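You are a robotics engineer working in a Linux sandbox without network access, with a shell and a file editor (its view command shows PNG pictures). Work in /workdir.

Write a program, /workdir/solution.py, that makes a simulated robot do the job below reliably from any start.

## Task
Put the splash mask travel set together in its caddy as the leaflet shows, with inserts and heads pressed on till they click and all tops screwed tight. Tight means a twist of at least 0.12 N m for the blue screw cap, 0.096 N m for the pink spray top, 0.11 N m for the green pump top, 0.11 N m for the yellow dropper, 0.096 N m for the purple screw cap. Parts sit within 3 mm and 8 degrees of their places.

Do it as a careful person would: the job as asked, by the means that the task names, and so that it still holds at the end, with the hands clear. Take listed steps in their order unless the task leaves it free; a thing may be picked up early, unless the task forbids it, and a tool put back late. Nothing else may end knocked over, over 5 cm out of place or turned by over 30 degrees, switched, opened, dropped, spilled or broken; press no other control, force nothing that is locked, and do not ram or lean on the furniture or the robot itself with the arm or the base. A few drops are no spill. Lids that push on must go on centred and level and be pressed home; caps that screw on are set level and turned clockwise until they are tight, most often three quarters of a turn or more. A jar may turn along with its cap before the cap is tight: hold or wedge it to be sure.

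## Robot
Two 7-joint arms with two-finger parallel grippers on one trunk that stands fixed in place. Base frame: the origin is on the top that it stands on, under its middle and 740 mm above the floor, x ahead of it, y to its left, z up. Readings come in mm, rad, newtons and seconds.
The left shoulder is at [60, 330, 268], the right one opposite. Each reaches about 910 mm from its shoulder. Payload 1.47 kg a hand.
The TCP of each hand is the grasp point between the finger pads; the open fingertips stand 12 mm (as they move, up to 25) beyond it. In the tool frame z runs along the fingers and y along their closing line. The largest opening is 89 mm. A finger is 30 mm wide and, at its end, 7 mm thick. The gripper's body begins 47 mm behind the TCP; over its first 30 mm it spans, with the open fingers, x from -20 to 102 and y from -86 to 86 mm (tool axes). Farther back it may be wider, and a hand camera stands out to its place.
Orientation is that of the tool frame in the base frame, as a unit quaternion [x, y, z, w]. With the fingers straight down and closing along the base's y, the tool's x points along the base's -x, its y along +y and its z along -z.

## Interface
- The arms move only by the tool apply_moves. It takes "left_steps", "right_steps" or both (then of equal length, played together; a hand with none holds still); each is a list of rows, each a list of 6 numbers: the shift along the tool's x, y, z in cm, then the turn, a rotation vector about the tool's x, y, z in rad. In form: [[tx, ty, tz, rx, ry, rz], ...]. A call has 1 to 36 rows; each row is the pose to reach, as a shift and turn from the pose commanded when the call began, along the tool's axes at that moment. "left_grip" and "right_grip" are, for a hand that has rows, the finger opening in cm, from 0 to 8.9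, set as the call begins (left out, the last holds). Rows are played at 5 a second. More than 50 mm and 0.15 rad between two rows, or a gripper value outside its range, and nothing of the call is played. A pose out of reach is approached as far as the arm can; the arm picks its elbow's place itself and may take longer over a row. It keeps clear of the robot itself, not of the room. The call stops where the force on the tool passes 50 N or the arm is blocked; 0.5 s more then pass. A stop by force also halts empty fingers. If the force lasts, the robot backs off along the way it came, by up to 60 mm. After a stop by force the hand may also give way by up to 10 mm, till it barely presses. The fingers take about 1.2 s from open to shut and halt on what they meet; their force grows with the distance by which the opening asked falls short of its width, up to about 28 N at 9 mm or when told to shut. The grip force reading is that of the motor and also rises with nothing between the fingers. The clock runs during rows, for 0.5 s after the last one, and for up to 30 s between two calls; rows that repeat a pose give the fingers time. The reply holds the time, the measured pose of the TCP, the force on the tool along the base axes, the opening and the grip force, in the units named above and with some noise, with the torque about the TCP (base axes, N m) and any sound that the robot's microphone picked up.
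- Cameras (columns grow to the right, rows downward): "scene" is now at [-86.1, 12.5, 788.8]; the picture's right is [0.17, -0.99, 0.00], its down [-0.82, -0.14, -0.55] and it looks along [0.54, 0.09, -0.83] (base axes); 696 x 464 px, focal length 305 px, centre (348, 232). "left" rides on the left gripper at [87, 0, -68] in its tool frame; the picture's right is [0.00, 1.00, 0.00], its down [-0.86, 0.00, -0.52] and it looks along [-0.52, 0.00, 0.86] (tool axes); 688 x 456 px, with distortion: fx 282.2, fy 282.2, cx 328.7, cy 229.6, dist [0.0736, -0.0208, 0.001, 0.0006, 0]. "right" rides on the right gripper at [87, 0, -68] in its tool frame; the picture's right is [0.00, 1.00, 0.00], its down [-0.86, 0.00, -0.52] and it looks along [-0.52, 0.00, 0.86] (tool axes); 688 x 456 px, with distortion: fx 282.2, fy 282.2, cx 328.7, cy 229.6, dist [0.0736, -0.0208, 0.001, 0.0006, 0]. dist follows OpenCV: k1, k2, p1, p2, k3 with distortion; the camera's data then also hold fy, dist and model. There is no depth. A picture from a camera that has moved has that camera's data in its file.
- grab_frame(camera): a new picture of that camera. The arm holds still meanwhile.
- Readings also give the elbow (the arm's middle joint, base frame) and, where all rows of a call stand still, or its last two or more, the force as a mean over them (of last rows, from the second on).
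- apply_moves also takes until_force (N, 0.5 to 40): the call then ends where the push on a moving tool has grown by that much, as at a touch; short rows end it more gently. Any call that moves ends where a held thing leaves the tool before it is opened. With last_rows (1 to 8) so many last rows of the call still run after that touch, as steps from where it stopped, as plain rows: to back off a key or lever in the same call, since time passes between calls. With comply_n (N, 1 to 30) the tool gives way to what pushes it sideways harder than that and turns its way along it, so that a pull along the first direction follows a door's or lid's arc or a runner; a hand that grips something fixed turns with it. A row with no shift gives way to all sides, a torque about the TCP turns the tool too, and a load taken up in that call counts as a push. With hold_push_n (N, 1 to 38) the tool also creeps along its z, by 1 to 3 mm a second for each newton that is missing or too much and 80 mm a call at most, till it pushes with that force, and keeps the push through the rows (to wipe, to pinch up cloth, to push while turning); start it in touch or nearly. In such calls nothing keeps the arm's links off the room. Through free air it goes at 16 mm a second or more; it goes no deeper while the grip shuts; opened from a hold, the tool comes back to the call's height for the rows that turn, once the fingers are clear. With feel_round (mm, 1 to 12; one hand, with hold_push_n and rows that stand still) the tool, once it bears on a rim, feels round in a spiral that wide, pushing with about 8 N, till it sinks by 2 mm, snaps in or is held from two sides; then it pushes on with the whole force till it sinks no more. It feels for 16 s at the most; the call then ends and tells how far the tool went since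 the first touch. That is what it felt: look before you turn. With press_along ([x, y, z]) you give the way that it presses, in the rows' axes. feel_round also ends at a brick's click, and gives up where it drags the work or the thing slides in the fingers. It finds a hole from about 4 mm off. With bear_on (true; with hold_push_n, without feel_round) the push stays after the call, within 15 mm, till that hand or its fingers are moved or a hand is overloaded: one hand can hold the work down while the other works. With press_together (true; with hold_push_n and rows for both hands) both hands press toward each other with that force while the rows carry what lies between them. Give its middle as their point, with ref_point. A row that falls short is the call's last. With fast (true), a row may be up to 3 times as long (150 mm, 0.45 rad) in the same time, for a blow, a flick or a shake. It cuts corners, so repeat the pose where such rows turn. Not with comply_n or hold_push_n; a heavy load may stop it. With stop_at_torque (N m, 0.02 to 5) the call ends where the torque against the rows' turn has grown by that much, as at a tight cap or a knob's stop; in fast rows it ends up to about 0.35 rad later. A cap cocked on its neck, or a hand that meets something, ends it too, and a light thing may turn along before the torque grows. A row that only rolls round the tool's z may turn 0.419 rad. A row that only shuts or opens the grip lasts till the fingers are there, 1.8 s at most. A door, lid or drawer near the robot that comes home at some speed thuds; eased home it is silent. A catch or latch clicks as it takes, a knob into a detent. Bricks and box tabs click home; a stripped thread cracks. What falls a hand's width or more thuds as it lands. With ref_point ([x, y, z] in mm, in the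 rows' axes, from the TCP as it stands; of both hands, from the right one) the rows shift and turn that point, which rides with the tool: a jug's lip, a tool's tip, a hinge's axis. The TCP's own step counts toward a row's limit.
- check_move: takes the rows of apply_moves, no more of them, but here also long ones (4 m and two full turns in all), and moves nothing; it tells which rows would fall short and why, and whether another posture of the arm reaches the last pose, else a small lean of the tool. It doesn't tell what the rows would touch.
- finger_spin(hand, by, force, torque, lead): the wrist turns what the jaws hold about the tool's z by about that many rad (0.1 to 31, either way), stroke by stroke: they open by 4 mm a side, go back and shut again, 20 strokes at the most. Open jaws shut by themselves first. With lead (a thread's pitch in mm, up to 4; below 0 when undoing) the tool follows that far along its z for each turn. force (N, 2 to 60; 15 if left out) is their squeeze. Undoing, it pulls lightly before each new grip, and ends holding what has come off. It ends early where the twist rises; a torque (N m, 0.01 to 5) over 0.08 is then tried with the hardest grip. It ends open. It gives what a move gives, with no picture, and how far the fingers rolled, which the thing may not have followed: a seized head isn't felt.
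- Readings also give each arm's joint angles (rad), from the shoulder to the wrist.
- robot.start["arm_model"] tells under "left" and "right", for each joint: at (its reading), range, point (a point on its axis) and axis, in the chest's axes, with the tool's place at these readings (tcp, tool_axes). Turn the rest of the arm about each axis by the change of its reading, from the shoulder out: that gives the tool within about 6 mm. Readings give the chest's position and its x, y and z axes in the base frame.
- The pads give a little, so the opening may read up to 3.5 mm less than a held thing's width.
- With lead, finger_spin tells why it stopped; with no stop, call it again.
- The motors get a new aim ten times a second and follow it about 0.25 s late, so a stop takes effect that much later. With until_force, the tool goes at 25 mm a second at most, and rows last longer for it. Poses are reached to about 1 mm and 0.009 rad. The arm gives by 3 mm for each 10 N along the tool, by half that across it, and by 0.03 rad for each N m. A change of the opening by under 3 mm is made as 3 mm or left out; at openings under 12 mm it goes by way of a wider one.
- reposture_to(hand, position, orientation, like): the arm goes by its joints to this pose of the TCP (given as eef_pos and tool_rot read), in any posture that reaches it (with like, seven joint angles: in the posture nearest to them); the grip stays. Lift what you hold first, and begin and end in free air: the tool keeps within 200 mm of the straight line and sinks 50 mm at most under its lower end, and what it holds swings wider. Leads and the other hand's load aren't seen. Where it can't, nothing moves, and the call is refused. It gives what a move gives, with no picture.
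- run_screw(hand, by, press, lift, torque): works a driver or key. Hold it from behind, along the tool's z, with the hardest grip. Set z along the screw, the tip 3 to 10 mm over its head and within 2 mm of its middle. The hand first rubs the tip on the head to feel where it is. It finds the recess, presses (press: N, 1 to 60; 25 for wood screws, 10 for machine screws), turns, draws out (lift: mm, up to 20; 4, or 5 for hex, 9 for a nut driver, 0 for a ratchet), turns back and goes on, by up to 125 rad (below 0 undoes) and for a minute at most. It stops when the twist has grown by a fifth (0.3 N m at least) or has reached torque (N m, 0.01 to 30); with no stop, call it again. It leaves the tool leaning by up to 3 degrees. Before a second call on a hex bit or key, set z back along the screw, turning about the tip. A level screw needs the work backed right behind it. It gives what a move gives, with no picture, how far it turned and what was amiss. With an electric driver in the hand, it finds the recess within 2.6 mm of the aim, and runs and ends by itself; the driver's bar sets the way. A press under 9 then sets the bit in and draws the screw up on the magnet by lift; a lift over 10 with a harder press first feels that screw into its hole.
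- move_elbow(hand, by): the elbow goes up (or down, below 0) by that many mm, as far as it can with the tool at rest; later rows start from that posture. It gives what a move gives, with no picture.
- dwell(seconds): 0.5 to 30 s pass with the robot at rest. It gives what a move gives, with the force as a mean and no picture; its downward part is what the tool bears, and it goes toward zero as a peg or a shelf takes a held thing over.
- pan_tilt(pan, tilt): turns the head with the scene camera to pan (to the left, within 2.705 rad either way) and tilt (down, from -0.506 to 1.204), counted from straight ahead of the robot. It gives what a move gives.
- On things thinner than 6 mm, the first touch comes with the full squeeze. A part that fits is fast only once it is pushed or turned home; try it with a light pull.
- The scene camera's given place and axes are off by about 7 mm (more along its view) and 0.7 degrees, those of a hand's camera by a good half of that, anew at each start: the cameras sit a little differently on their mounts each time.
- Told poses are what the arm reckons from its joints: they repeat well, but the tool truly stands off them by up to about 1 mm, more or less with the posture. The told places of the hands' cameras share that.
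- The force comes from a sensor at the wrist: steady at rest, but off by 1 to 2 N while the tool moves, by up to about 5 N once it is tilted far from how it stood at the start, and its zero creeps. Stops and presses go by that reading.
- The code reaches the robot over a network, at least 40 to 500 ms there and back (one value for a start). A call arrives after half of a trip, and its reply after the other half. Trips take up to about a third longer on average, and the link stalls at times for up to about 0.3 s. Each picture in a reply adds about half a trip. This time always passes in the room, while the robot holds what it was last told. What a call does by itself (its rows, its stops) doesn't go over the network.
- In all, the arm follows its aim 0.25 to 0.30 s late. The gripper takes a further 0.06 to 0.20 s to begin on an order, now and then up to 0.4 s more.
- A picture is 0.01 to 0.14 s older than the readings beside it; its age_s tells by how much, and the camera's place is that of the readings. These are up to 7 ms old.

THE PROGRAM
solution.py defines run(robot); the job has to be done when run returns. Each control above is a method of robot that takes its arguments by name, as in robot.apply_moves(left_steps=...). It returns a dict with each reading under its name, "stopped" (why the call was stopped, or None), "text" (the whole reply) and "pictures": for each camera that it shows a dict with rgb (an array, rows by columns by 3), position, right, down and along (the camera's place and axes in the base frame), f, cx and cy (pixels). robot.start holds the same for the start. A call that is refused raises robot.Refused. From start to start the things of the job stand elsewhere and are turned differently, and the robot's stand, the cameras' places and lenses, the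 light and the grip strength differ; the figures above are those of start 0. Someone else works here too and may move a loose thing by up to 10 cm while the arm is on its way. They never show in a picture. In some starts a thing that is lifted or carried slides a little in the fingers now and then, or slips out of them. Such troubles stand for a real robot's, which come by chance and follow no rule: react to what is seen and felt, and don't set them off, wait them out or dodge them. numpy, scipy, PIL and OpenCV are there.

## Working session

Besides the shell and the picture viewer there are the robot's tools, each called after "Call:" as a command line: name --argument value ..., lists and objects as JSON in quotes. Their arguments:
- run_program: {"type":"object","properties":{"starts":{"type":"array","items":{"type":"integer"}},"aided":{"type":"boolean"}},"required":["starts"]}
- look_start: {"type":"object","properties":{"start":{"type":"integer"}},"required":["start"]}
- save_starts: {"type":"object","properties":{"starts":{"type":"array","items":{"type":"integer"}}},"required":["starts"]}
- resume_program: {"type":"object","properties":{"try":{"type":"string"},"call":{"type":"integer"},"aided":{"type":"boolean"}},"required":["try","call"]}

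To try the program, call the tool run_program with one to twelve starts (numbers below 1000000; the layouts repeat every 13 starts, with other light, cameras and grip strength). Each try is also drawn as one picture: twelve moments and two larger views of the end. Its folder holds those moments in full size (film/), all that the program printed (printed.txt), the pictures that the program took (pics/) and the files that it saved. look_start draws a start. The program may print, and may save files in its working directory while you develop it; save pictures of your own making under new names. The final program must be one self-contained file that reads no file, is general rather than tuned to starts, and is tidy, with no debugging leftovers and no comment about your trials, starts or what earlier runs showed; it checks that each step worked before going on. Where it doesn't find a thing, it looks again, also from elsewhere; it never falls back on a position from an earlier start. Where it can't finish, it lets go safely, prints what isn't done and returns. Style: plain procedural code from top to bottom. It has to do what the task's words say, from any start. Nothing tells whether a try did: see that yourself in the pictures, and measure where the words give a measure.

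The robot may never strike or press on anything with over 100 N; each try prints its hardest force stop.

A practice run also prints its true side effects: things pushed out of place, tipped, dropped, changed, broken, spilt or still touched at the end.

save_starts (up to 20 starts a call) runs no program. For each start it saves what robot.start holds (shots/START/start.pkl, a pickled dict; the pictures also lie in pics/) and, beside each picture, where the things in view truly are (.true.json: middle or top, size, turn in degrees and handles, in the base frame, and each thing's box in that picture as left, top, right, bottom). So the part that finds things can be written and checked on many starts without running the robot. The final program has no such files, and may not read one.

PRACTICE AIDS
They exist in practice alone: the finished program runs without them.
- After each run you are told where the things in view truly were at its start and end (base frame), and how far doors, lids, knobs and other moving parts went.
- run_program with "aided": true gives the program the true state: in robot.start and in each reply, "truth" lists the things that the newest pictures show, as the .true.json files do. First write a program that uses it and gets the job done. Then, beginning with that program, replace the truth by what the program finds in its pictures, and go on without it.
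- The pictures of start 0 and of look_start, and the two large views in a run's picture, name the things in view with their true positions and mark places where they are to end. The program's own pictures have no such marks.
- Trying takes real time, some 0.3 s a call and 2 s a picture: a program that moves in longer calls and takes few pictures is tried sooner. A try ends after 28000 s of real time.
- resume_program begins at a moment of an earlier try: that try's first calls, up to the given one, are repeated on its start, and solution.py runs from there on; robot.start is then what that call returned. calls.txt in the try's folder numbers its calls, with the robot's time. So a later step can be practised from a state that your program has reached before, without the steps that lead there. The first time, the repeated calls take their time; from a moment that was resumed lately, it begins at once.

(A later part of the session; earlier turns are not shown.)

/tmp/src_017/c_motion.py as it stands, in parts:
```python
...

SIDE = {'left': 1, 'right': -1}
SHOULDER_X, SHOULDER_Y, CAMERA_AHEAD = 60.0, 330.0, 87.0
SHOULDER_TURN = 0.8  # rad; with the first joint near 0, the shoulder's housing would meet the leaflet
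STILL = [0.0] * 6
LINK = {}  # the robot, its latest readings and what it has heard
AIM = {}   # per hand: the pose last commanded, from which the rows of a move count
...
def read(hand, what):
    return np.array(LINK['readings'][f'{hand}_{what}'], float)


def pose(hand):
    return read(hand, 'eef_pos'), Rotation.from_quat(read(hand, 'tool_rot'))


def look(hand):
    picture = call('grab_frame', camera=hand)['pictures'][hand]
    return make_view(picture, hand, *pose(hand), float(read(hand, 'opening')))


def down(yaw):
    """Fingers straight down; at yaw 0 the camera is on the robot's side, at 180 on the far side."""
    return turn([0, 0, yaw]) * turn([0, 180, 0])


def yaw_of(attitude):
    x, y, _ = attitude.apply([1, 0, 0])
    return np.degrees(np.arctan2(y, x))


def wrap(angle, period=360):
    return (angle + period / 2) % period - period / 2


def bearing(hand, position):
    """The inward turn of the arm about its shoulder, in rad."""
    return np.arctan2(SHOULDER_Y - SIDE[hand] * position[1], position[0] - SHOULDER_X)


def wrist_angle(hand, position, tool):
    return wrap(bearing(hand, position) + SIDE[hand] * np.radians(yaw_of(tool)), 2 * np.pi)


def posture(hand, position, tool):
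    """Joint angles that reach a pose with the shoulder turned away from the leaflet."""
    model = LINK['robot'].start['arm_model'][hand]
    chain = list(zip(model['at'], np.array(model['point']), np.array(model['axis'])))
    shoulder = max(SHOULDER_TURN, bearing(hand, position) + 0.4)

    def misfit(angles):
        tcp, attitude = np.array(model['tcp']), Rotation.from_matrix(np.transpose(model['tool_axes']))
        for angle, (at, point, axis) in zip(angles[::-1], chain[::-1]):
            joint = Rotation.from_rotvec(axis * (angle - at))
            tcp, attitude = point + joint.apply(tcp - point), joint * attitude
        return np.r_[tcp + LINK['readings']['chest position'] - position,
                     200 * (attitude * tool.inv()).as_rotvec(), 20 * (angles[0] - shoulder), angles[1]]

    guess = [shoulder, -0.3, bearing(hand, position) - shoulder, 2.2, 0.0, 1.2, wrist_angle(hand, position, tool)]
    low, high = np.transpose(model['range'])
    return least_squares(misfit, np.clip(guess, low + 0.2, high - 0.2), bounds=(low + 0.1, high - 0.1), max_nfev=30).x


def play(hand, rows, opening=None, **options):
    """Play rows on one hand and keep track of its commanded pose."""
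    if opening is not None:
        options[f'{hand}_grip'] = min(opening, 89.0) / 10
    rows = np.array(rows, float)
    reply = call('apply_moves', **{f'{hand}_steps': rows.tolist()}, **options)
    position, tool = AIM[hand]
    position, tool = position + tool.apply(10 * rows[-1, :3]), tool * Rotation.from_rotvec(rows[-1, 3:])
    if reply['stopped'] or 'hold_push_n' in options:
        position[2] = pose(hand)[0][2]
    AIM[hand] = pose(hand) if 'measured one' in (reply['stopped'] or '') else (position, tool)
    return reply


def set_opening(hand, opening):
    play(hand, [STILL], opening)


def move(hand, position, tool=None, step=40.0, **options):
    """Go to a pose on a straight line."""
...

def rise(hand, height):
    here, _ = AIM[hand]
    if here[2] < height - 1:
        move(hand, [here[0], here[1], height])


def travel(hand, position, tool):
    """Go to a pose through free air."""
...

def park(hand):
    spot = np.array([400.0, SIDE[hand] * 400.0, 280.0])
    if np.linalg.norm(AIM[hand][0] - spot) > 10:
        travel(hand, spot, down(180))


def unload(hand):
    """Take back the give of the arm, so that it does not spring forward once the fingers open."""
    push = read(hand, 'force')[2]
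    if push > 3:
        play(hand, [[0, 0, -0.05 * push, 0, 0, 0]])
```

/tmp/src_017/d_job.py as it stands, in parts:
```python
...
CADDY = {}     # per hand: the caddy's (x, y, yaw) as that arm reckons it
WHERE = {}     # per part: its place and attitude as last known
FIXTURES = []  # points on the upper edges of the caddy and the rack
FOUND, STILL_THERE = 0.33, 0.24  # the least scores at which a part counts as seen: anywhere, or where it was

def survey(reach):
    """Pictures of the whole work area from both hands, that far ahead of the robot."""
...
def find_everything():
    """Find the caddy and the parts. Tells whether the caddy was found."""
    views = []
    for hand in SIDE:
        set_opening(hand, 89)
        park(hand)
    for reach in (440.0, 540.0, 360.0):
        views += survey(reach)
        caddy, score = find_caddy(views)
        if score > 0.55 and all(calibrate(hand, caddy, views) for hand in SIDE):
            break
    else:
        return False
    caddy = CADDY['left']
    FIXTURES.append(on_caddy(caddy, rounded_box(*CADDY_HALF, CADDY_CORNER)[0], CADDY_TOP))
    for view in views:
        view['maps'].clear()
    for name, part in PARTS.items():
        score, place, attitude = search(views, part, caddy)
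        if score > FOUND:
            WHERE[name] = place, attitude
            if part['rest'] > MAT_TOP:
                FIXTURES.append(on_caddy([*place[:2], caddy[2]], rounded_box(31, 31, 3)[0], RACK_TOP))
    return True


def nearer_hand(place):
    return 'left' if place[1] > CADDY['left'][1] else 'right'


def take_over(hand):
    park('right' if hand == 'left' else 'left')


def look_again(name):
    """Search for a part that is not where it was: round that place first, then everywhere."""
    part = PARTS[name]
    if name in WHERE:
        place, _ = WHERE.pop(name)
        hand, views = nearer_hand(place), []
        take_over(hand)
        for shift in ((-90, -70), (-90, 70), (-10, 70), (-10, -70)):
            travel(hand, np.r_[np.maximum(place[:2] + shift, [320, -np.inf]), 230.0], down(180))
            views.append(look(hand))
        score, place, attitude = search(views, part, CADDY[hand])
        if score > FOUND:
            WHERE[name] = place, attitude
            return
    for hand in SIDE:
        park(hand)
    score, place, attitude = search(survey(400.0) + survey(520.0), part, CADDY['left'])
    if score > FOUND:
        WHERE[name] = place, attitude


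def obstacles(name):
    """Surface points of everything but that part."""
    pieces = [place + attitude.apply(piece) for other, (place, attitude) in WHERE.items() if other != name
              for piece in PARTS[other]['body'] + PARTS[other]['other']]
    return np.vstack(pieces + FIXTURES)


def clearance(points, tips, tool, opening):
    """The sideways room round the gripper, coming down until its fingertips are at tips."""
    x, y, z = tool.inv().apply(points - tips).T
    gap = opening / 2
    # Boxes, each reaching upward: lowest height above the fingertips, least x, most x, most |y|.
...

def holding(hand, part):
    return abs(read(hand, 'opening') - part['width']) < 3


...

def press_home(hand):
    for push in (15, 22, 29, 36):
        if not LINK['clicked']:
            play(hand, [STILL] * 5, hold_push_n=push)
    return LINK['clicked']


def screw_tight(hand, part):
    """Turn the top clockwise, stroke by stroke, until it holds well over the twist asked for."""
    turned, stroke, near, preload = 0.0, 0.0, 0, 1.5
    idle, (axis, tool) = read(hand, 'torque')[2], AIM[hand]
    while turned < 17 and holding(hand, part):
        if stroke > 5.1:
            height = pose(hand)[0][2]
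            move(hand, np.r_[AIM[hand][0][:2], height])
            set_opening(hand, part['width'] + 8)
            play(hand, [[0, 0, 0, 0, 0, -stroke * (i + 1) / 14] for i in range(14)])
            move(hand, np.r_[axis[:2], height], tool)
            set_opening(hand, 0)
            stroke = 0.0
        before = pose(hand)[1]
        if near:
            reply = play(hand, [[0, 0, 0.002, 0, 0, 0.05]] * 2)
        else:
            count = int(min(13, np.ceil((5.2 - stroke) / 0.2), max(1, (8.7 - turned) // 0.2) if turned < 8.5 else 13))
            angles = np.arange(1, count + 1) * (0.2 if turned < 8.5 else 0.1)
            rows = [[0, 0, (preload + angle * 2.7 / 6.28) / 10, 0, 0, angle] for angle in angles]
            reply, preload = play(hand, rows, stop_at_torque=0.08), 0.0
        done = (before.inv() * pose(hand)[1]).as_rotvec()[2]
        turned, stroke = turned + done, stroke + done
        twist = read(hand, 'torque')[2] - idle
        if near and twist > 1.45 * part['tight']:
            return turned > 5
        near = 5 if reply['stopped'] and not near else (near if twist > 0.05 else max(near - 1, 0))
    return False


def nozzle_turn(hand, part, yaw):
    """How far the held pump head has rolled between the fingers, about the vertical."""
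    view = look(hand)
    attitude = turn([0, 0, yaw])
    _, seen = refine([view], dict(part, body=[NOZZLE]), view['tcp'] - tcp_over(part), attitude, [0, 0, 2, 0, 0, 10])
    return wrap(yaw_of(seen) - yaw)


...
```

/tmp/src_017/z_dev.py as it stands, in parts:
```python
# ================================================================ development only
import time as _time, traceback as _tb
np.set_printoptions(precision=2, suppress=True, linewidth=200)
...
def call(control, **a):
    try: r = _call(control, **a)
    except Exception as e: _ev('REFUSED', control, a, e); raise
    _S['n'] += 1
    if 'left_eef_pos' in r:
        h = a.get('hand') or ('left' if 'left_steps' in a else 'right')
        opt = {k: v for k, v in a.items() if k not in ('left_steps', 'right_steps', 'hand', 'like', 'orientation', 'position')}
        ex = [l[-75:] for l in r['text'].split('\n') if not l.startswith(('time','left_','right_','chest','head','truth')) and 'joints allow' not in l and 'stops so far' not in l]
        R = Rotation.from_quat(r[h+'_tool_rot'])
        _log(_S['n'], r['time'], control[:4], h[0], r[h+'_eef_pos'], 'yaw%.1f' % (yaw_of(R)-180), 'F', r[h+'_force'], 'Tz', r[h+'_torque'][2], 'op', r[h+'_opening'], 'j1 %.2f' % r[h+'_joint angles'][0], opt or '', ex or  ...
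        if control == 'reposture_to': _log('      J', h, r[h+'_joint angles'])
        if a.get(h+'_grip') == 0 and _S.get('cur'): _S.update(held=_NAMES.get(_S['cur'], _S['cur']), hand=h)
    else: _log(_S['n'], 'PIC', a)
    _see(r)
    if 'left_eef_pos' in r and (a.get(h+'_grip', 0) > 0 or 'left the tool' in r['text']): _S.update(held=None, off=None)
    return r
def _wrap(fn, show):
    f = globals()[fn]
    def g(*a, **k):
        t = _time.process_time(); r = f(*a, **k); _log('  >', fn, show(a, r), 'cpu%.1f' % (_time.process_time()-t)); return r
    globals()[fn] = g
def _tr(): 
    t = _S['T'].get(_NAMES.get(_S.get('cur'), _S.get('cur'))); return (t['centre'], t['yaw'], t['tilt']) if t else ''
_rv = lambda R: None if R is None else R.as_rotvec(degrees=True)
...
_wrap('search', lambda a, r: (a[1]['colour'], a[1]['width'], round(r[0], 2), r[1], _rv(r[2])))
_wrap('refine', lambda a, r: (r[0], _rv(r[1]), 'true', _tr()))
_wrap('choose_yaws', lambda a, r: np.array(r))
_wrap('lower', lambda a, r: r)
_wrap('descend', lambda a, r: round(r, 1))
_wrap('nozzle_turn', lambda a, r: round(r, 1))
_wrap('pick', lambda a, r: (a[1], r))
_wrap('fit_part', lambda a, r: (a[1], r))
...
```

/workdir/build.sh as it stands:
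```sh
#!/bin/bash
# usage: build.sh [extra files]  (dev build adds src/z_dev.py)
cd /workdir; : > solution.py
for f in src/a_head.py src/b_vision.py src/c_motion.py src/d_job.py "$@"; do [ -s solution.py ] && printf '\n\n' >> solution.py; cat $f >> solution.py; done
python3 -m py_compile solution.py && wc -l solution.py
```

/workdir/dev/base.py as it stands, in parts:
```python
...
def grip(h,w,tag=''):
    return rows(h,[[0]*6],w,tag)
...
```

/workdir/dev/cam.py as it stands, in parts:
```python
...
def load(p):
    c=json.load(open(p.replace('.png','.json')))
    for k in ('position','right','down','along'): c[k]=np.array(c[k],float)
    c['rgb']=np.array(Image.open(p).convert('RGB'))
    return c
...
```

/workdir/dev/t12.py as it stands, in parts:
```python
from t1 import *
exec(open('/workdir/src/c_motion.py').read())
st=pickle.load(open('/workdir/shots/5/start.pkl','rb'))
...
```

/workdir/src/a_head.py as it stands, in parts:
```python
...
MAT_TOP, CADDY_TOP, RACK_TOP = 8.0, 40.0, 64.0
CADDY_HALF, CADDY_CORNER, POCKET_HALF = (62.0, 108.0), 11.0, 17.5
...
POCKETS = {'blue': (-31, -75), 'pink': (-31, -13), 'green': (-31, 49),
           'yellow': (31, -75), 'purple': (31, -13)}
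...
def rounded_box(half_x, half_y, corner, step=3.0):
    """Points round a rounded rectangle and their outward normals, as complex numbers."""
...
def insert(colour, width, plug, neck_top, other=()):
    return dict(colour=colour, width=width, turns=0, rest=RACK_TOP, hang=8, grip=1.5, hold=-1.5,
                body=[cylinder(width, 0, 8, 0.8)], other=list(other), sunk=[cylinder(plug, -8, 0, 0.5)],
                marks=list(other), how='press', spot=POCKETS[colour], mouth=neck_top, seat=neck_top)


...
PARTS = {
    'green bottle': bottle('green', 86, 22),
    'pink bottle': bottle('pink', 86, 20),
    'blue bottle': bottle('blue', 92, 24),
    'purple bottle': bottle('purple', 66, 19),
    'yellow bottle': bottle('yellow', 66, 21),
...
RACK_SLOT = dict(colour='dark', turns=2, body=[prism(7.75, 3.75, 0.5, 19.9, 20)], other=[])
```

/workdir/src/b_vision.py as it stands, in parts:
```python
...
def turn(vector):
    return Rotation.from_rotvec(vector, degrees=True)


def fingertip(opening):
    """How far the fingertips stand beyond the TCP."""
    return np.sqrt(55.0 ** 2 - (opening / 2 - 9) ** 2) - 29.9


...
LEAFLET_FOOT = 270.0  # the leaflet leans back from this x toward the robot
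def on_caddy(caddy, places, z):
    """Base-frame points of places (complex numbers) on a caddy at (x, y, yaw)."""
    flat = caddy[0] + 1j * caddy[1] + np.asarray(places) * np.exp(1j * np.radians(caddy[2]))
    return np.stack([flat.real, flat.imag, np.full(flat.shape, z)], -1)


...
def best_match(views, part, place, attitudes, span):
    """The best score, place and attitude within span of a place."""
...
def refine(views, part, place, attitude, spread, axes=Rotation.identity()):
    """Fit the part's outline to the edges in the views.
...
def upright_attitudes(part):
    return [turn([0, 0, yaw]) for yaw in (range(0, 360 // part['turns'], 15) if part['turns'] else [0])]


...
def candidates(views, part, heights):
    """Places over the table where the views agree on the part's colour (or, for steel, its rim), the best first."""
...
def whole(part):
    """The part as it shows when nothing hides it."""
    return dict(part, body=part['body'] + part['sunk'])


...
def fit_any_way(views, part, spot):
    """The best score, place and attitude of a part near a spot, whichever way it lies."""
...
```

```bash
cd /workdir; python3 - <<'E'
c=open('src/c_motion.py').read()
c=c.replace("SIDE = {'left': 1, 'right': -1}\n","SIDE, OTHER = {'left': 1, 'right': -1}, {'left': 'right', 'right': 'left'}\n")
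c=c.replace("SHOULDER_TURN = 0.8  # rad; with the first joint near 0, the shoulder's housing would meet the leaflet","SHOULDER_TURN = 0.8  # rad; turned this far, the upper arm keeps off the leaflet and the wall behind the robot")
c=c.replace('"""Joint angles that reach a pose with the shoulder turned away from the leaflet."""','"""Joint angles that reach a pose with the shoulder turned clear."""')
c=c.replace("STILL = [0.0] * 6\n","X, Y, Z = np.eye(3)\nSTILL = [0.0] * 6\n")
c=c.replace("        position[2] = pose(hand)[0][2]\n","        position -= tool.apply(Z) * ((position - pose(hand)[0]) @ tool.apply(Z))\n")
i=c.index("def rise(")
c=c[:i]+'''def advance(hand, position):
    """Go along the fingers to a position, or until something is touched twice over. Gives the way that is left."""
    for _ in range(2):
        if not move(hand, position, step=5, until_force=8)['stopped']:
            break
    return (position - pose(hand)[0]) @ AIM[hand][1].apply(Z)


def back_off(hand, distance):
    position, tool = AIM[hand]
    move(hand, position - tool.apply(Z) * distance)


'''+c[i:]
i=c.index("def park(")
c=c[:i]+'''def carry(hand, position, tool):
    """Take a held part across on a straight line at an easy pace, and only then turn the hand."""
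    rise(hand, position[2])
    if not move(hand, position)['stopped']:
        if (tool * AIM[hand][1].inv()).magnitude() < 0.3:
            move(hand, position, tool)
        else:
            travel(hand, position, tool)


'''+c[i:]
c=c.replace("    push = read(hand, 'force')[2]\n    if push > 3:\n        play(hand, [[0, 0, -0.05 * push, 0, 0, 0]])","    push = -read(hand, 'force') @ AIM[hand][1].apply(Z)\n    if push > 3:\n        back_off(hand, 0.5 * push)")
open('src/c_motion.py','w').write(c)

d=open('src/d_job.py').read()
head=d[:d.index("def nearer_hand")]
screw=d[d.index("def press_home"):d.index("def nozzle_turn")]
head=head.replace("FOUND, STILL_THERE = 0.33, 0.24","LEAFLET = np.array([(LEAFLET_FOOT - 0.62 * z, y, z) for y in range(-300, 300, 10) for z in range(0, 270, 10)])\nFOUND, STILL_THERE = 0.33, 0.24")
new=head+'''def nearer_hand(place):
    return 'left' if place[1] > CADDY['left'][1] else 'right'


def surface(part):
    return np.vstack(part['body'] + part['other'] + part['sunk'] + part['marks'])


def obstacles(name=None):
    """Surface points of everything on the mat but that part."""
    return np.vstack([place + attitude.apply(surface(PARTS[other]))
                      for other, (place, attitude) in WHERE.items() if other != name] + FIXTURES)


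def tcp_over(part):
    """How far the TCP is above the origin of a part that it holds by the top."""
    return Z * (part['grip'] + fingertip(part['width']))


def safe_height(name=None):
    """A TCP height at which the hand, with that part in it, clears everything."""
    below = tcp_over(PARTS[name])[2] + PARTS[name]['hang'] if name else 25.0
    return obstacles(name)[:, 2].max() + 18 + below


def tilt_of(attitude):
    return np.degrees(np.arccos(np.clip(attitude.apply(Z)[2], -1, 1)))


def look_round(hand, spot):
    """Views of a spot from four sides."""
    views = []
    for side in (-135, -45, 45, 135):
        tool = down(180 + side - SIDE[hand] * np.degrees(bearing(hand, spot)))
        position = np.r_[spot[:2], max(safe_height(), 165.0)] + tool.apply(40 * X)
        travel(hand, np.maximum(position, [LEAFLET_FOOT + 40, -np.inf, 0]), tool)
        views.append(look(hand))
    return views


def look_again(name):
    """Search everywhere for a part that has been moved or has fallen. Tells whether it was found."""
    part = PARTS[name]
    WHERE.pop(name, None)
    known = [place + attitude.apply(piece) for other, (place, attitude) in WHERE.items()
             for piece in PARTS[other]['body'] + PARTS[other]['other']]
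    for hand in SIDE:
        park(hand)
        set_opening(hand, 89)
    views = [dict(view, known=known) for view in survey(380.0) + survey(520.0)]
    for spot in candidates(views, part, np.arange(MAT_TOP + 6, 125, 8))[:4]:
        hand = nearer_hand(spot)
        park(OTHER[hand])
        views = [dict(view, known=known) for view in look_round(hand, spot)]
        score, place, attitude = fit_any_way(views, part, spot)
        if score > FOUND:
            levels = np.r_[part['rest'], part['seat'], part['hang'] + np.array([MAT_TOP, CADDY_TOP, RACK_TOP])]
            level = levels[np.abs(levels - place[2]).argmin()]
            if tilt_of(attitude) < 8 and abs(level - place[2]) < 5:
                place, attitude = np.r_[place[:2], level], turn(Z * yaw_of(attitude))
            WHERE[name] = place, attitude
            return True
    return False


# ---------------------------------------------------------------- choosing a grip

# A grip is the fingertips' place and the tool's attitude in the part's frame, and the width between the fingers.

def top_grips(part):
    """The grips in which a part can be fitted."""
    return [(Z * part['grip'], down(yaw), part['width'])
            for yaw in range(0, 360, {0: 30, 4: 90}.get(part['turns'], 180))]


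def low_grips(part):
    """Grips on the lower end of a part, which leave its top free for the other hand."""
    points = surface(part)
    points = points[points[:, 2] < part['hold']]
    middle, grips = np.r_[points[:, :2].mean(0), part['hold']], []
    for roll in range(0, 360, 90 if part['turns'] > 1 else 15):
        for pitch in (68, 90, 112, 180):
            lean = turn(Z * roll) * turn(Y * pitch)
            tips = middle + lean.apply([{90: 15, 180: 0}.get(pitch, 17), 0, -6 * (pitch < 180)])
            grips += [(tips, lean * down(yaw), np.ptp(points @ lean.apply(Y))) for yaw in (0, 180)]
    return grips


def grip_pose(name, grip, back=0.0):
    """The TCP's pose for a grip on a part, drawn back along the fingers by so much."""
    (place, attitude), (tips, grasp, width) = WHERE[name], grip
    tool = attitude * grasp
    return place + attitude.apply(tips) - tool.apply(Z) * (fingertip(width) + back), tool


def gripper_boxes(opening):
    """The gripper as boxes that reach backward: how far behind the fingertips, least x, most x, most |y|."""
    gap = opening / 2
    return ((-1, -15, 15, gap + 10), (34, -17, 17, gap + 20), (44, -19, 19, gap + 34),
            (66, -38, 38, 62), (66, 0, 102, 45))


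def clearance(points, position, tool, opening):
    """The sideways room round the gripper as it comes along its fingers to that pose."""
    x, y, z = tool.inv().apply(points - position).T
    return min(np.hypot(np.maximum(np.maximum(back - x, x - front), 0),
                        np.maximum(np.abs(y) - side, 0))[fingertip(opening) - z > behind].min(initial=99.0)
               for behind, back, front, side in gripper_boxes(opening))


def ease(hand, position, tool):
    """How well a pose from above suits the arm: little turning, and the wrist far from its limits."""
    strain = max(abs(wrist_angle(hand, position, tool)) - 2.3, 0)
    return -abs(yaw_of(tool)) / 200 - abs(wrap(yaw_of(tool) - yaw_of(AIM[hand][1]))) / 500 - 30 * strain


def choose_grip(hand, name):
    """The grip with the most room for a part on the table; by its top, unless it leans too far for that."""
    part, (place, attitude) = PARTS[name], WHERE[name]
    points = np.vstack([obstacles(name), LEAFLET])
    floor = (place + attitude.apply(surface(part)))[:, 2].min()

    def worth(grip):
        position, tool = grip_pose(name, grip)
        corners = position + tool.apply([(x, y * (grip[2] / 2 + 10), 25) for x in (-15, 15) for y in (-1, 1)])
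        lean, askew = 180 - tilt_of(tool), abs(wrap(tilt_of(grip[1]), 90))
        return (min(clearance(points, position, tool, grip[2] + 14), 10) + ease(hand, position, tool)
                - 2 * max(floor - corners[:, 2].min() - 2, 0) - lean / 10 - max(lean - 35, 0) - askew / 6)

    return max(top_grips(part) if tilt_of(attitude) < 40 else low_grips(part), key=worth)


# ---------------------------------------------------------------- picking a part up

MEETING = np.array([400.0, 0.0, 290.0])  # where one hand passes a part to the other


def holding(hand, width):
    return abs(read(hand, 'opening') - width) < min(3.5, 0.6 * width)


def locate(views, name, shape, span):
    """Correct a part's pose by the views. Tells whether the last of them shows it within span of where it was."""
    place, attitude = WHERE[name]
    standing = tilt_of(attitude) < 0.01
    attitudes = [attitude] + (upright_attitudes(shape) if standing and span > 10 else [])
    score, place, attitude = best_match(views[-1:], shape, place, attitudes, span)
    if score > STILL_THERE:
        spread = [5, 5, 0, 0, 0, 10 * (shape['turns'] > 0)] if standing else [2, 2, 1, 2, 2, 2]
        WHERE[name] = refine(views, shape, place, attitude, spread)
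    return score > STILL_THERE


def close_on(hand, name, grip, views):
    """Come up to a part along the fingers, look at it from close by and grip it. Tells whether it is held."""
    part, (tips, grasp, width) = PARTS[name], grip
    clear = ((tips - surface(part)) @ grasp.apply(Z)).max() + 3
    set_opening(hand, width + 14)
    if advance(hand, grip_pose(name, grip, clear + 5)[0]) > 2:
        return False
    if tilt_of(WHERE[name][1]) > 0.01:
        shape, span = whole(part), 3
    else:
        shape, span = (RACK_SLOT, 7.5) if name == 'spatula' else (part, 1.5)
    if not locate(views + [look(hand)], name, shape, span):
        return False
    move(hand, *grip_pose(name, grip, clear))
    short = advance(hand, grip_pose(name, grip)[0])
    if short > (2.5 if tilt_of(grasp) > 179 else 7):
        return False
    if short > 0.9:
        unload(hand)
    set_opening(hand, 0)
    return holding(hand, width)


def hand_over(giver, name, grip):
    """Hold a fallen part out to the other hand, which takes it by its top. Tells whether that hand has it."""
    taker, part = OTHER[giver], PARTS[name]
    (place, attitude), (position, tool) = WHERE[name], pose(giver)
    origin = tool.inv().apply(place - position)
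    origin[1] = grip[1].inv().apply(-grip[0])[1]
    back_off(giver, 30)
    levels = [turn(X * SIDE[giver] * 90) * turn(Z * roll) for roll in (90, -90)]
    level = min(levels, key=lambda level: tilt_of(level * grip[1].inv()))
    carry(giver, MEETING - level.apply(origin) * Y, level)
    if not holding(giver, grip[2]):
        return False
    position, tool = pose(giver)
    WHERE[name] = position + tool.apply(origin), tool * grip[1].inv()
    points = np.vstack([position + tool.apply(np.mgrid[back:front:9j, -side:side:9j, -behind - 15:25 - behind:3j]
                                              .reshape(3, -1).T)
                        for behind, back, front, side in gripper_boxes(grip[2])[1:]])

    def worth(take):
        position, attitude = grip_pose(name, take)
        crossed = abs(attitude.apply(X) @ tool.apply(Y)) * (1 if abs(wrap(tilt_of(grip[1]), 90)) < 1 else -1)
        strain = max(abs(posture(taker, position, attitude)[6]) - 2.3, 0)
        return min(clearance(points, position, attitude, take[2] + 14), 5) + 2 * crossed - 10 * strain

    take = max(top_grips(part), key=worth)
    position, tool = grip_pose(name, take, surface(part)[:, 2].max() - part['grip'] + 80)
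    travel(taker, position - tool.apply(40 * X), tool)
    views = [look(taker)]
    move(taker, position)
    taken = locate(views, name, whole(part), 4.5) and close_on(taker, name, take, views)
    empty = giver if taken else taker
    set_opening(empty, read(empty, 'opening') + 16)
    back_off(empty, 100)
    park(empty)
    keeper = OTHER[empty]
    travel(keeper, MEETING, down(180))
    return taken


def pick(name):
    """Take a part so that it can be fitted, and lift it. Gives the hand that has it and its yaw on the part."""
    part, (place, attitude) = PARTS[name], WHERE[name]
    hand, standing = nearer_hand(place), tilt_of(attitude) < 0.01
    park(OTHER[hand])
    tool = down(yaw_of(grip_pose(name, choose_grip(hand, name))[1]) + 180)
    travel(hand, np.r_[place[:2], safe_height()] - tool.apply(CAMERA_AHEAD * X), tool)
    if read(hand, 'opening') < part['width'] + 30:
        set_opening(hand, part['width'] + 36)
    views = [look(hand)]
    if standing and not locate(views, name, part, 18):
        return None, None
    return None
'''
open('/tmp/draft_job.py','w').write(new+screw)
E
```

```text
(no output)
```

```bash
cd /workdir; python3 - <<'E'
c=open('src/c_motion.py').read()
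c=c.replace('''def rise(hand, height):''','''def above(position, tool, height):
    """The point at that height from which the fingers point at a position."""
    return position + tool.apply(Z) * (height - position[2]) / tool.apply(Z)[2]


def rise(hand, height):''')
open('src/c_motion.py','w').write(c)
d=open('/tmp/draft_job.py').read()
screw=d[d.index("def press_home"):]
d=d[:d.index("def close_on")]
d=d.replace('''    FIXTURES.append(on_caddy(caddy, rounded_box(*CADDY_HALF, CADDY_CORNER)[0], CADDY_TOP))
''','''    pockets = [complex(*pocket) + rounded_box(POCKET_HALF, POCKET_HALF, 1)[0] for pocket in POCKETS.values()]
    FIXTURES.append(on_caddy(caddy, np.concatenate([rounded_box(*CADDY_HALF, CADDY_CORNER)[0]] + pockets), CADDY_TOP))
''')
d=d.replace('''def low_grips(part):''','''def by_the_top(grip):
    return tilt_of(grip[1]) > 179


def low_grips(part):''')
d+='''def close_on(hand, name, grip, views):
    """Come up to a part along the fingers, look at it from close by and grip it. Gives the grip as it came out."""
    part, (tips, grasp, width) = PARTS[name], grip
    clear = ((tips - surface(part)) @ grasp.apply(Z)).max() + 3
    set_opening(hand, width + 14)
    if advance(hand, grip_pose(name, grip, clear + 5)[0]) > 2:
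        return None
    if tilt_of(WHERE[name][1]) > 0.01:
        shape, span = whole(part), 3
    else:
        shape, span = (RACK_SLOT, 7.5) if name == 'spatula' else (part, 1.5)
    if not locate(views + [look(hand)], name, shape, span):
        return None
    move(hand, *grip_pose(name, grip, clear))
    target, tool = grip_pose(name, grip)
    if advance(hand, target) > (2.5 if by_the_top(grip) else 7):
        return None
    unload(hand)
    set_opening(hand, 0)
    if not holding(hand, width):
        set_opening(hand, width + 14)
        return None
    return tips - grasp.apply(Z) * ((target - pose(hand)[0]) @ tool.apply(Z)), grasp, width


def pick(hand, name):
    """Look at a part from above, take it and lift it. Gives the grip on it, or None."""
    part, (place, attitude) = PARTS[name], WHERE[name]
    tool = down(yaw_of(grip_pose(name, choose_grip(hand, name))[1]) + 180)
    position = np.r_[place[:2], safe_height()] - tool.apply(CAMERA_AHEAD * X)
    travel(hand, np.maximum(position, [LEAFLET_FOOT - 20, -np.inf, 0]), tool)
    if read(hand, 'opening') < part['width'] + 30:
        set_opening(hand, part['width'] + 36)
    views = [look(hand)]
    if tilt_of(attitude) < 0.01 and not locate(views, name, part, 18):
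        return None
    grip = choose_grip(hand, name)
    position, tool = grip_pose(name, grip)
    travel(hand, above(position, tool, safe_height()), tool)
    grip = close_on(hand, name, grip, views)
    move(hand, above(*AIM[hand], safe_height(name if grip else None)))
    return grip


def choose_take(taker, name, grip):
    """The top grip for a part that the other hand holds out: clear of that hand, and across it where that fits."""
    position, tool = pose(OTHER[taker])
    boxes = [np.mgrid[back:front:9j, -side:side:9j, -behind - 15:25 - behind:3j].reshape(3, -1).T
             for behind, back, front, side in gripper_boxes(grip[2])[1:]]
    points = position + tool.apply(np.vstack(boxes))
    square = abs(wrap(tilt_of(grip[1]), 90)) < 1

    def worth(take):
        place, attitude = grip_pose(name, take)
        across = abs(attitude.apply(X) @ tool.apply(Y))
        strain = max(abs(posture(taker, place, attitude)[6]) - 2.3, 0)
        return min(clearance(points, place, attitude, take[2] + 14), 5) + (2 if square else -2) * across - 10 * strain

    return max(top_grips(PARTS[name]), key=worth)


def hand_over(giver, name, grip):
    """Hold a fallen part out for the other hand to take by its top. Gives the hand that then has it, and its grip."""
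    taker, part, (tips, grasp, width) = OTHER[giver], PARTS[name], grip
    levels = [turn(X * SIDE[giver] * 90) * turn(Z * SIDE[giver] * roll) for roll in (-90, 90)]
    if holding(giver, width):
        carry(giver, MEETING + Y * SIDE[giver] * 20, min(levels, key=lambda tool: round(tilt_of(tool * grasp.inv()))))
    if not holding(giver, width):
        return giver, grip
    position, tool = pose(giver)
    attitude = tool * grasp.inv()
    WHERE[name] = position + tool.apply(Z) * fingertip(width) - attitude.apply(tips), attitude
    take = choose_take(taker, name, grip)
    position, tool = grip_pose(name, take, surface(part)[:, 2].max() - part['grip'] + 80)
    travel(taker, position - tool.apply(40 * X), tool)
    views = [look(taker)]
    move(taker, position)
    take = close_on(taker, name, take, views) if locate(views, name, whole(part), 4.5) else None
    keeper, empty = (taker, giver) if take else (giver, taker)
    set_opening(empty, read(empty, 'opening') + 16)
    back_off(empty, 100)
    park(empty)
    travel(keeper, MEETING, down(180))
    return keeper, take or grip


def let_go(hand, width):
    unload(hand)
    set_opening(hand, width + 8)
    move(hand, above(*AIM[hand], safe_height()))


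def put_down(hand, name, position, tool):
    """Set a held part down gently where it was taken."""
    carry(hand, above(position, tool, safe_height(name)), tool)
    advance(hand, above(position, tool, MAT_TOP + 25))
    let_go(hand, read(hand, 'opening'))


# ---------------------------------------------------------------- fitting a part

# Sideways steps with which to feel for a mouth, as complex numbers.
NUDGES = [radius * np.exp(2j * np.pi * (step + radius) / count)
          for radius, count in ((1.2, 5), (2.4, 9)) for step in range(count)]
# Per way of fitting: how far above its seat a part first bears, and how much higher still it counts as in.
PROUD, SLACK = {'stand': 0, 'press': 2, 'screw': 4}, {'stand': 16, 'press': 3.3, 'screw': 5}


def goal_of(hand, part):
    return on_caddy(CADDY[hand], complex(*part['spot']), float(part['seat']))


def fitting_tool(hand, name, grip):
    """The hand's attitude for fitting a part: wound up for a screw top, else with room to spare."""
    part = PARTS[name]
    position = goal_of(hand, part) + tcp_over(part)
    if part['how'] == 'screw':
        return down(180 + np.degrees(2.6 - SIDE[hand] * bearing(hand, position)))
    yaw = CADDY[hand][2] + (part.get('heading', 0) + yaw_of(grip[1]) + 180 if part['turns'] else 0)
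    tools, points = [down(yaw + spin) for spin in range(0, 360, 360 // (part['turns'] or 4))], obstacles(name)
    return max(tools, key=lambda tool: min(clearance(points, position, tool, part['width'] + 8), 4)
               + ease(hand, position, tool))


def lower(hand, part, target):
    """Bring the held part down until the TCP is at target, feeling round where it is caught on the way.

    Tells whether it got there.
    """
    slack, nudges, middle = SLACK[part['how']], list(NUDGES), target
    move(hand, np.r_[target[:2], part['mouth'] + part['hang'] + slack + 4] + tcp_over(part))
    left = advance(hand, target - 3 * Z) - 3
    while left > slack and nudges and holding(hand, part['width']):
        nudge = nudges.pop(0)
        target = middle + [nudge.real, nudge.imag, 0]
        rise(hand, target[2] + left + 2.5)
        move(hand, target + Z * (left + 2.5))
        before, left = left, advance(hand, target - 3 * Z) - 3
        if left < before - 4:
            nudges, middle = list(NUDGES), target
    return left <= slack and holding(hand, part['width'])


'''+screw.replace("holding(hand, part)","holding(hand, part['width'])").replace('''            return turned > 5
''','''            if turned < 5:  # tight too soon, so it sits askew: undo it
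                play(hand, [[0, 0, -0.2 * share, 0, 0, -stroke * share] for share in np.arange(1, 27) / 26])
            return turned >= 5
''').rstrip()+'''


def fit_part(hand, name, grip):
    """Carry the held part to its place, fit it and let go. Tells whether it is fitted; if not, the hand stays shut."""
    part = PARTS[name]
    goal, width = goal_of(hand, part), part['width']
    if holding(hand, width):
        carry(hand, np.r_[goal[:2], safe_height(name)], fitting_tool(hand, name, grip))
    if not holding(hand, width):
        return False
    LINK['clicked'] = False
    target = goal + tcp_over(part) + Z * (6 if name == 'pink hood' else PROUD[part['how']])
    placed = lower(hand, part, target)
    if part['how'] != 'stand' and read(hand, 'opening') < EMPTY:  # it slipped out right over its place
        let_go(hand, width + 6)
        placed = advance(hand, target) < 2.5
        set_opening(hand, 0)
    if not (placed and holding(hand, width)
            and (part['how'] == 'stand' or (press_home(hand) if part['how'] == 'press' else screw_tight(hand, part)))):
        rise(hand, safe_height(name))
        return False
    WHERE[name] = goal, turn(Z * (CADDY[hand][2] + part.get('heading', 0)))
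    let_go(hand, width)
    return True


def do_part(name):
    """Put one part in its place, finding it anew whenever a step fails. Tells whether it is there."""
    part = PARTS[name]
    for _ in range(6):
        if name not in WHERE and not look_again(name):
            continue
        place, attitude = WHERE[name]
        hand = nearer_hand(place)
        if part['how'] == 'stand' and tilt_of(attitude) < 8 and np.linalg.norm(place - goal_of(hand, part)) < 5:
            return True
        park(OTHER[hand])
        grip = pick(hand, name)
        if grip:
            taken_at = grip_pose(name, grip)
            if not by_the_top(grip):
                hand, grip = hand_over(hand, name, grip)
            if by_the_top(grip) and fit_part(hand, name, grip):
                if part['how'] != 'stand' or best_match([look(hand)], part, WHERE[name][0], [WHERE[name][1]], 6)[0] > STILL_THERE:
                    return True
            elif read(hand, 'opening') > EMPTY:
                put_down(hand, name, *taken_at)
        del WHERE[name]
    return False


def run(robot):
    LINK.update(robot=robot, readings=robot.start, clicked=False)
    AIM.update({hand: pose(hand) for hand in SIDE})
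    to_do = list(PARTS)
    if find_everything():
        while to_do and do_part(to_do[0]):
            to_do.pop(0)
    for hand in SIDE:
        park(hand)
    print('Not done: ' + ', '.join(to_do) if to_do else 'The travel set is put together.')
'''
d=d.replace("# where one hand passes a part to the other\n","# where one hand passes a part to the other\nEMPTY = 1.5  # shut fingers that read a smaller opening hold nothing\n")
d=d.replace("    WHERE.pop(name, None)\n    known","    known")
open('src/d_job.py','w').write(d)

z=open('src/z_dev.py').read()
z=z.replace("_wrap('choose_yaws', lambda a, r: np.array(r))\n","""_g = lambda g: g and (g[0], g[1].as_euler('ZYZ', degrees=True).round(), round(g[2], 1))
_wrap('choose_grip', lambda a, r: (_g(r), 'lean %.0f' % (180-tilt_of(grip_pose(a[1], r)[1])), 'room %.1f' % clearance(np.vstack([obstacles(a[1]), LEAFLET]), *grip_pose(a[1], r), r[2]+14)))
_wrap('choose_take', lambda a, r: _g(r))
_wrap('close_on', lambda a, r: _g(r))
_wrap('hand_over', lambda a, r: (r[0], by_the_top(r[1])))
_wrap('put_down', lambda a, r: '')
_wrap('look_again', lambda a, r: (r, WHERE.get(a[0]) and (WHERE[a[0]][0], round(tilt_of(WHERE[a[0]][1])))))
_wrap('candidates', lambda a, r: r[:4].tolist() if len(a[2]) > 1 else '')
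def _mid(n, pl, at):
    P = surface(PARTS[n]); return pl + at.apply((P.min(0)+P.max(0))/2)
_wrap('fit_any_way', lambda a, r: (round(r[0], 2), _mid(_S['cur'], r[1], r[2]), 'tilt %.0f' % tilt_of(r[2]), 'axis', r[2].apply(Z), 'true', _tr()))
""")
z=z.replace("_wrap('descend'","_wrap('advance'").replace("_wrap('nozzle_turn', lambda a, r: round(r, 1))\n","").replace("_wrap('pick', lambda a, r: (a[1], r))","_wrap('pick', lambda a, r: (a[1], r is not None))")
z=z.replace("_wrap('refine', lambda a, r: (r[0], _rv(r[1]), 'true', _tr()))","_wrap('locate', lambda a, r: (r, _mid(a[1], *WHERE[a[1]]), _rv(WHERE[a[1]][1]), 'true', _tr()))")
z=z.replace("'j1 %.2f' % r[h+'_joint angles'][0],","'j1 %.2f' % r[h+'_joint angles'][0], 'ex %.0f' % r[h+'_elbow'][0],")
z=z.replace("import time as _time, traceback as _tb","import time as _time, traceback as _tb, warnings as _w; _w.filterwarnings('ignore', message='Gimbal')")
open('src/z_dev.py','w').write(z)
E
./build.sh src/z_dev.py; grep -h -A12 "> lower True" runs/013*/log.txt | grep "> match" | awk '{print $3}' | sort -n | head -12 | tr '\n' ' '
cd dev; cat > t15.py <<'E'
import os; os.chdir('/tmp')
import pickle,sys
sys.path.insert(0,'/workdir/dev')
for f in 'a_head b_vision c_motion d_job'.split(): exec(open(f'/workdir/src/{f}.py').read())
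np.set_printoptions(precision=2,suppress=True,linewidth=170)
TRUE={'green bottle':(503,-220),'pink bottle':(383,-280),'blue bottle':(503,-150),'purple bottle':(383,-210),'yellow bottle':(383,-140),'purple ball insert':(405,326),'yellow wiper':(405,274),'blue reducer':(405,222),
'green pump top':(341,274),'pink spray top':(341,222),'purple screw cap':(508,270),'yellow dropper':(341,326),'blue screw cap':(508,210),'white pump head':(514.75,390),'pink hood':(508,330),'spatula':(407,382),'funnel':(341,382)}
st=pickle.load(open('/workdir/shots/5/start.pkl','rb'))
class R: start=st
LINK.update(robot=R,readings=dict(st))
def setup(dy=0):
    WHERE.clear(); FIXTURES.clear(); caddy=np.array([443,40+dy,0.]); CADDY.update(left=caddy,right=caddy)
    FIXTURES.append(on_caddy(caddy, rounded_box(*CADDY_HALF, CADDY_CORNER)[0], CADDY_TOP))
    for n,p in PARTS.items():
        WHERE[n]=np.array([TRUE[n][0],TRUE[n][1]+dy,p['rest']]),turn(Z*{'spatula':90,'white pump head':-90}.get(n,0))
        if p['rest']>8: FIXTURES.append(on_caddy([*WHERE[n][0][:2],0], rounded_box(31,31,3)[0], RACK_TOP))
    for h in SIDE: AIM[h]=(np.zeros(3),down(180))
if __name__=='__main__':
    setup()
    for n,p in PARTS.items():
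        h=nearer_hand(WHERE[n][0]); g=choose_grip(h,n); pos,t=grip_pose(n,g); AIM[h]=pos,t; f=fitting_tool(h,n,g); goal=goal_of(h,p)
        print('%-19s'%n,h,'take %.0f room %.1f'%((yaw_of(t)+180)%360,clearance(np.vstack([obstacles(n),LEAFLET]),pos,t,g[2]+14)),'fit %.0f room %.1f'%((yaw_of(f)+180)%360,clearance(obstacles(n),goal+tcp_over(p),f,g[2]+8)), sorted({round(x[2],1) for x in low_grips(p)}))
        WHERE[n]=goal,turn(Z*p.get('heading',0)); AIM[h]=goal,f
    # handover postures
    for giver in SIDE:
        taker=OTHER[giver]; n='blue screw cap'; part=PARTS[n]
        for grip in low_grips(part)[:8]:
            tips,grasp,width=grip
            levels = [turn(X * SIDE[giver] * 90) * turn(Z * SIDE[giver] * roll) for roll in (-90, 90)]
            tool=min(levels, key=lambda tool: round(tilt_of(tool * grasp.inv()))); position=MEETING + Y * SIDE[giver] * 20
            LINK['readings'][giver+'_eef_pos']=position; LINK['readings'][giver+'_tool_rot']=tool.as_quat()
            att=tool*grasp.inv(); WHERE[n]=position + tool.apply(Z) * fingertip(width) - att.apply(tips), att
            take=choose_take(taker,n,grip); p,t=grip_pose(n,take,100)
            print(giver,'pitch %.0f'%(180-tilt_of(grasp)),'cam',tool.apply(X)[2].round(),posture(giver,position,tool),'| taker x',t.apply(X),p.round(),posture(taker,p-t.apply(40*X),t))
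E
python3 t15.py
```

```text
1192 solution.py
0.25 0.25 0.27 0.27 0.28 0.29 0.29 0.31 0.33 0.38 0.38 0.4 green bottle        right take 180 room 14.0 fit 180 room 90.4 [np.float64(34.0)]
pink bottle         right take 180 room 19.9 fit 180 room 10.0 [np.float64(34.0)]
blue bottle         right take 180 room 94.5 fit 180 room 14.0 [np.float64(34.0)]
purple bottle       right take 180 room 15.7 fit 180 room 26.0 [np.float64(34.0)]
yellow bottle       right take 180 room 30.0 fit 180 room 11.5 [np.float64(34.0)]
purple ball insert  left take 210 room 6.7 fit 180 room 30.0 [np.float64(12.4)]
yellow wiper        left take 180 room 13.4 fit 180 room 29.0 [np.float64(14.4)]
blue reducer        left take 180 room 35.0 fit 180 room 99.0 [np.float64(17.2)]
green pump top      left take 120 room 15.7 fit 295 room 0.0 [np.float64(4.0)]
pink spray top      left take 180 room 41.8 fit 288 room 0.0 [np.float64(3.2)]
purple screw cap    left take 180 room 13.6 fit 293 room 0.0 [np.float64(26.6), np.float64(26.7)]
yellow dropper      left take 240 room 14.5 fit 288 room 0.0 [np.float64(5.5)]
blue screw cap      left take 180 room 29.0 fit 283 room 0.0 [np.float64(31.9), np.float64(32.0)]
white pump head     left take 270 room 20.0 fit 270 room 0.0 [np.float64(18.0)]
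pink hood           left take 180 room 51.0 fit 180 room 0.0 [np.float64(22.8)]
spatula             left take 270 room 99.0 fit 180 room 0.0 [np.float64(3.4), np.float64(12.0)]
funnel              left take 180 room 99.0 fit 180 room 1.5 [np.float64(8.0)]
left pitch 68 cam 1.0 [ 2.14 -1.42 -1.65  2.17 -2.72 -0.44  1.2 ] | taker x [-0.    0.93 -0.37] [400.  49. 425.] [ 1.19  0.5  -0.5   0.78 -0.07  2.17 -0.89]
left pitch 68 cam -1.0 [ 1.14 -0.17 -0.9   2.55  1.68  1.31  0.66] | taker x [ 0.    0.93 -0.37] [400.  49. 425.] [ 1.19  0.5  -0.5   0.78 -0.07  2.17 -0.89]
left pitch 90 cam 1.0 [ 2.14 -1.42 -1.65  2.17 -2.72 -0.44  1.2 ] | taker x [ 0. -1.  0.] [400.   1. 432.] [ 1.23  0.19 -0.48  1.24  0.09  1.73  2.34]
left pitch 90 cam -1.0 [ 1.14 -0.17 -0.9   2.55  1.68  1.31  0.66] | taker x [ 1. -0. -0.] [400.   1. 432.] [ 1.24 -0.05 -0.38  1.5  -0.02  1.68  0.85]
left pitch 112 cam 1.0 [ 2.14 -1.42 -1.65  2.17 -2.72 -0.44  1.2 ] | taker x [-0.   -0.93 -0.37] [400. -46. 425.] [ 1.16 -0.22 -0.47  1.74  0.2   1.36  2.24]
left pitch 112 cam -1.0 [ 1.14 -0.17 -0.9   2.55  1.68  1.31  0.66] | taker x [ 0.   -0.93 -0.37] [400. -46. 425.] [ 1.16 -0.22 -0.47  1.74  0.2   1.36  2.24]
left pitch 180 cam -1.0 [ 1.14 -0.17 -0.9   2.55  1.68  1.31  0.66] | taker x [ 1. -0.  0.] [ 400. -132.  290.] [ 0.98 -0.57 -1.09  2.72  1.21  1.22 -0.79]
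left pitch 180 cam -1.0 [ 1.14 -0.17 -0.9   2.55  1.68  1.31  0.66] | taker x [ 1.  0. -0.] [ 400. -132.  290.] [ 0.98 -0.57 -1.09  2.72  1.21  1.22 -0.79]
right pitch 68 cam 1.0 [ 2.14 -1.42 -1.65  2.17 -2.72 -0.44  1.2 ] | taker x [-0.   -0.93 -0.37] [400. -49. 425.] [ 1.19  0.5  -0.5   0.78 -0.07  2.17 -0.89]
right pitch 68 cam -1.0 [ 1.14 -0.17 -0.9   2.55  1.68  1.31  0.66] | taker x [ 0.   -0.93 -0.37] [400. -49. 425.] [ 1.19  0.5  -0.5   0.78 -0.07  2.17 -0.89]
right pitch 90 cam 1.0 [ 2.14 -1.42 -1.65  2.17 -2.72 -0.44  1.2 ] | taker x [0. 1. 0.] [400.  -1. 432.] [ 1.23  0.19 -0.48  1.24  0.09  1.73  2.34]
right pitch 90 cam -1.0 [ 1.14 -0.17 -0.9   2.55  1.68  1.31  0.66] | taker x [ 1. -0.  0.] [400.  -1. 432.] [ 1.24 -0.05 -0.38  1.5  -0.02  1.68  0.85]
right pitch 112 cam 1.0 [ 2.14 -1.42 -1.65  2.17 -2.72 -0.44  1.2 ] | taker x [-0.    0.93 -0.37] [400.  46. 425.] [ 1.16 -0.22 -0.47  1.74  0.2   1.36  2.24]
right pitch 112 cam -1.0 [ 1.14 -0.17 -0.9   2.55  1.68  1.31  0.66] | taker x [ 0.    0.93 -0.37] [400.  46. 425.] [ 1.16 -0.22 -0.47  1.74  0.2   1.36  2.24]
right pitch 180 cam -1.0 [ 1.14 -0.17 -0.9   2.55  1.68  1.31  0.66] | taker x [1. 0. 0.] [400. 132. 290.] [ 0.98 -0.58 -1.09  2.73  1.21  1.22 -0.79]
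right pitch 180 cam -1.0 [ 1.14 -0.17 -0.9   2.55  1.68  1.31  0.66] | taker x [ 1. -0.  0.] [400. 132. 290.] [ 0.98 -0.58 -1.09  2.73  1.21  1.22 -0.79]
```

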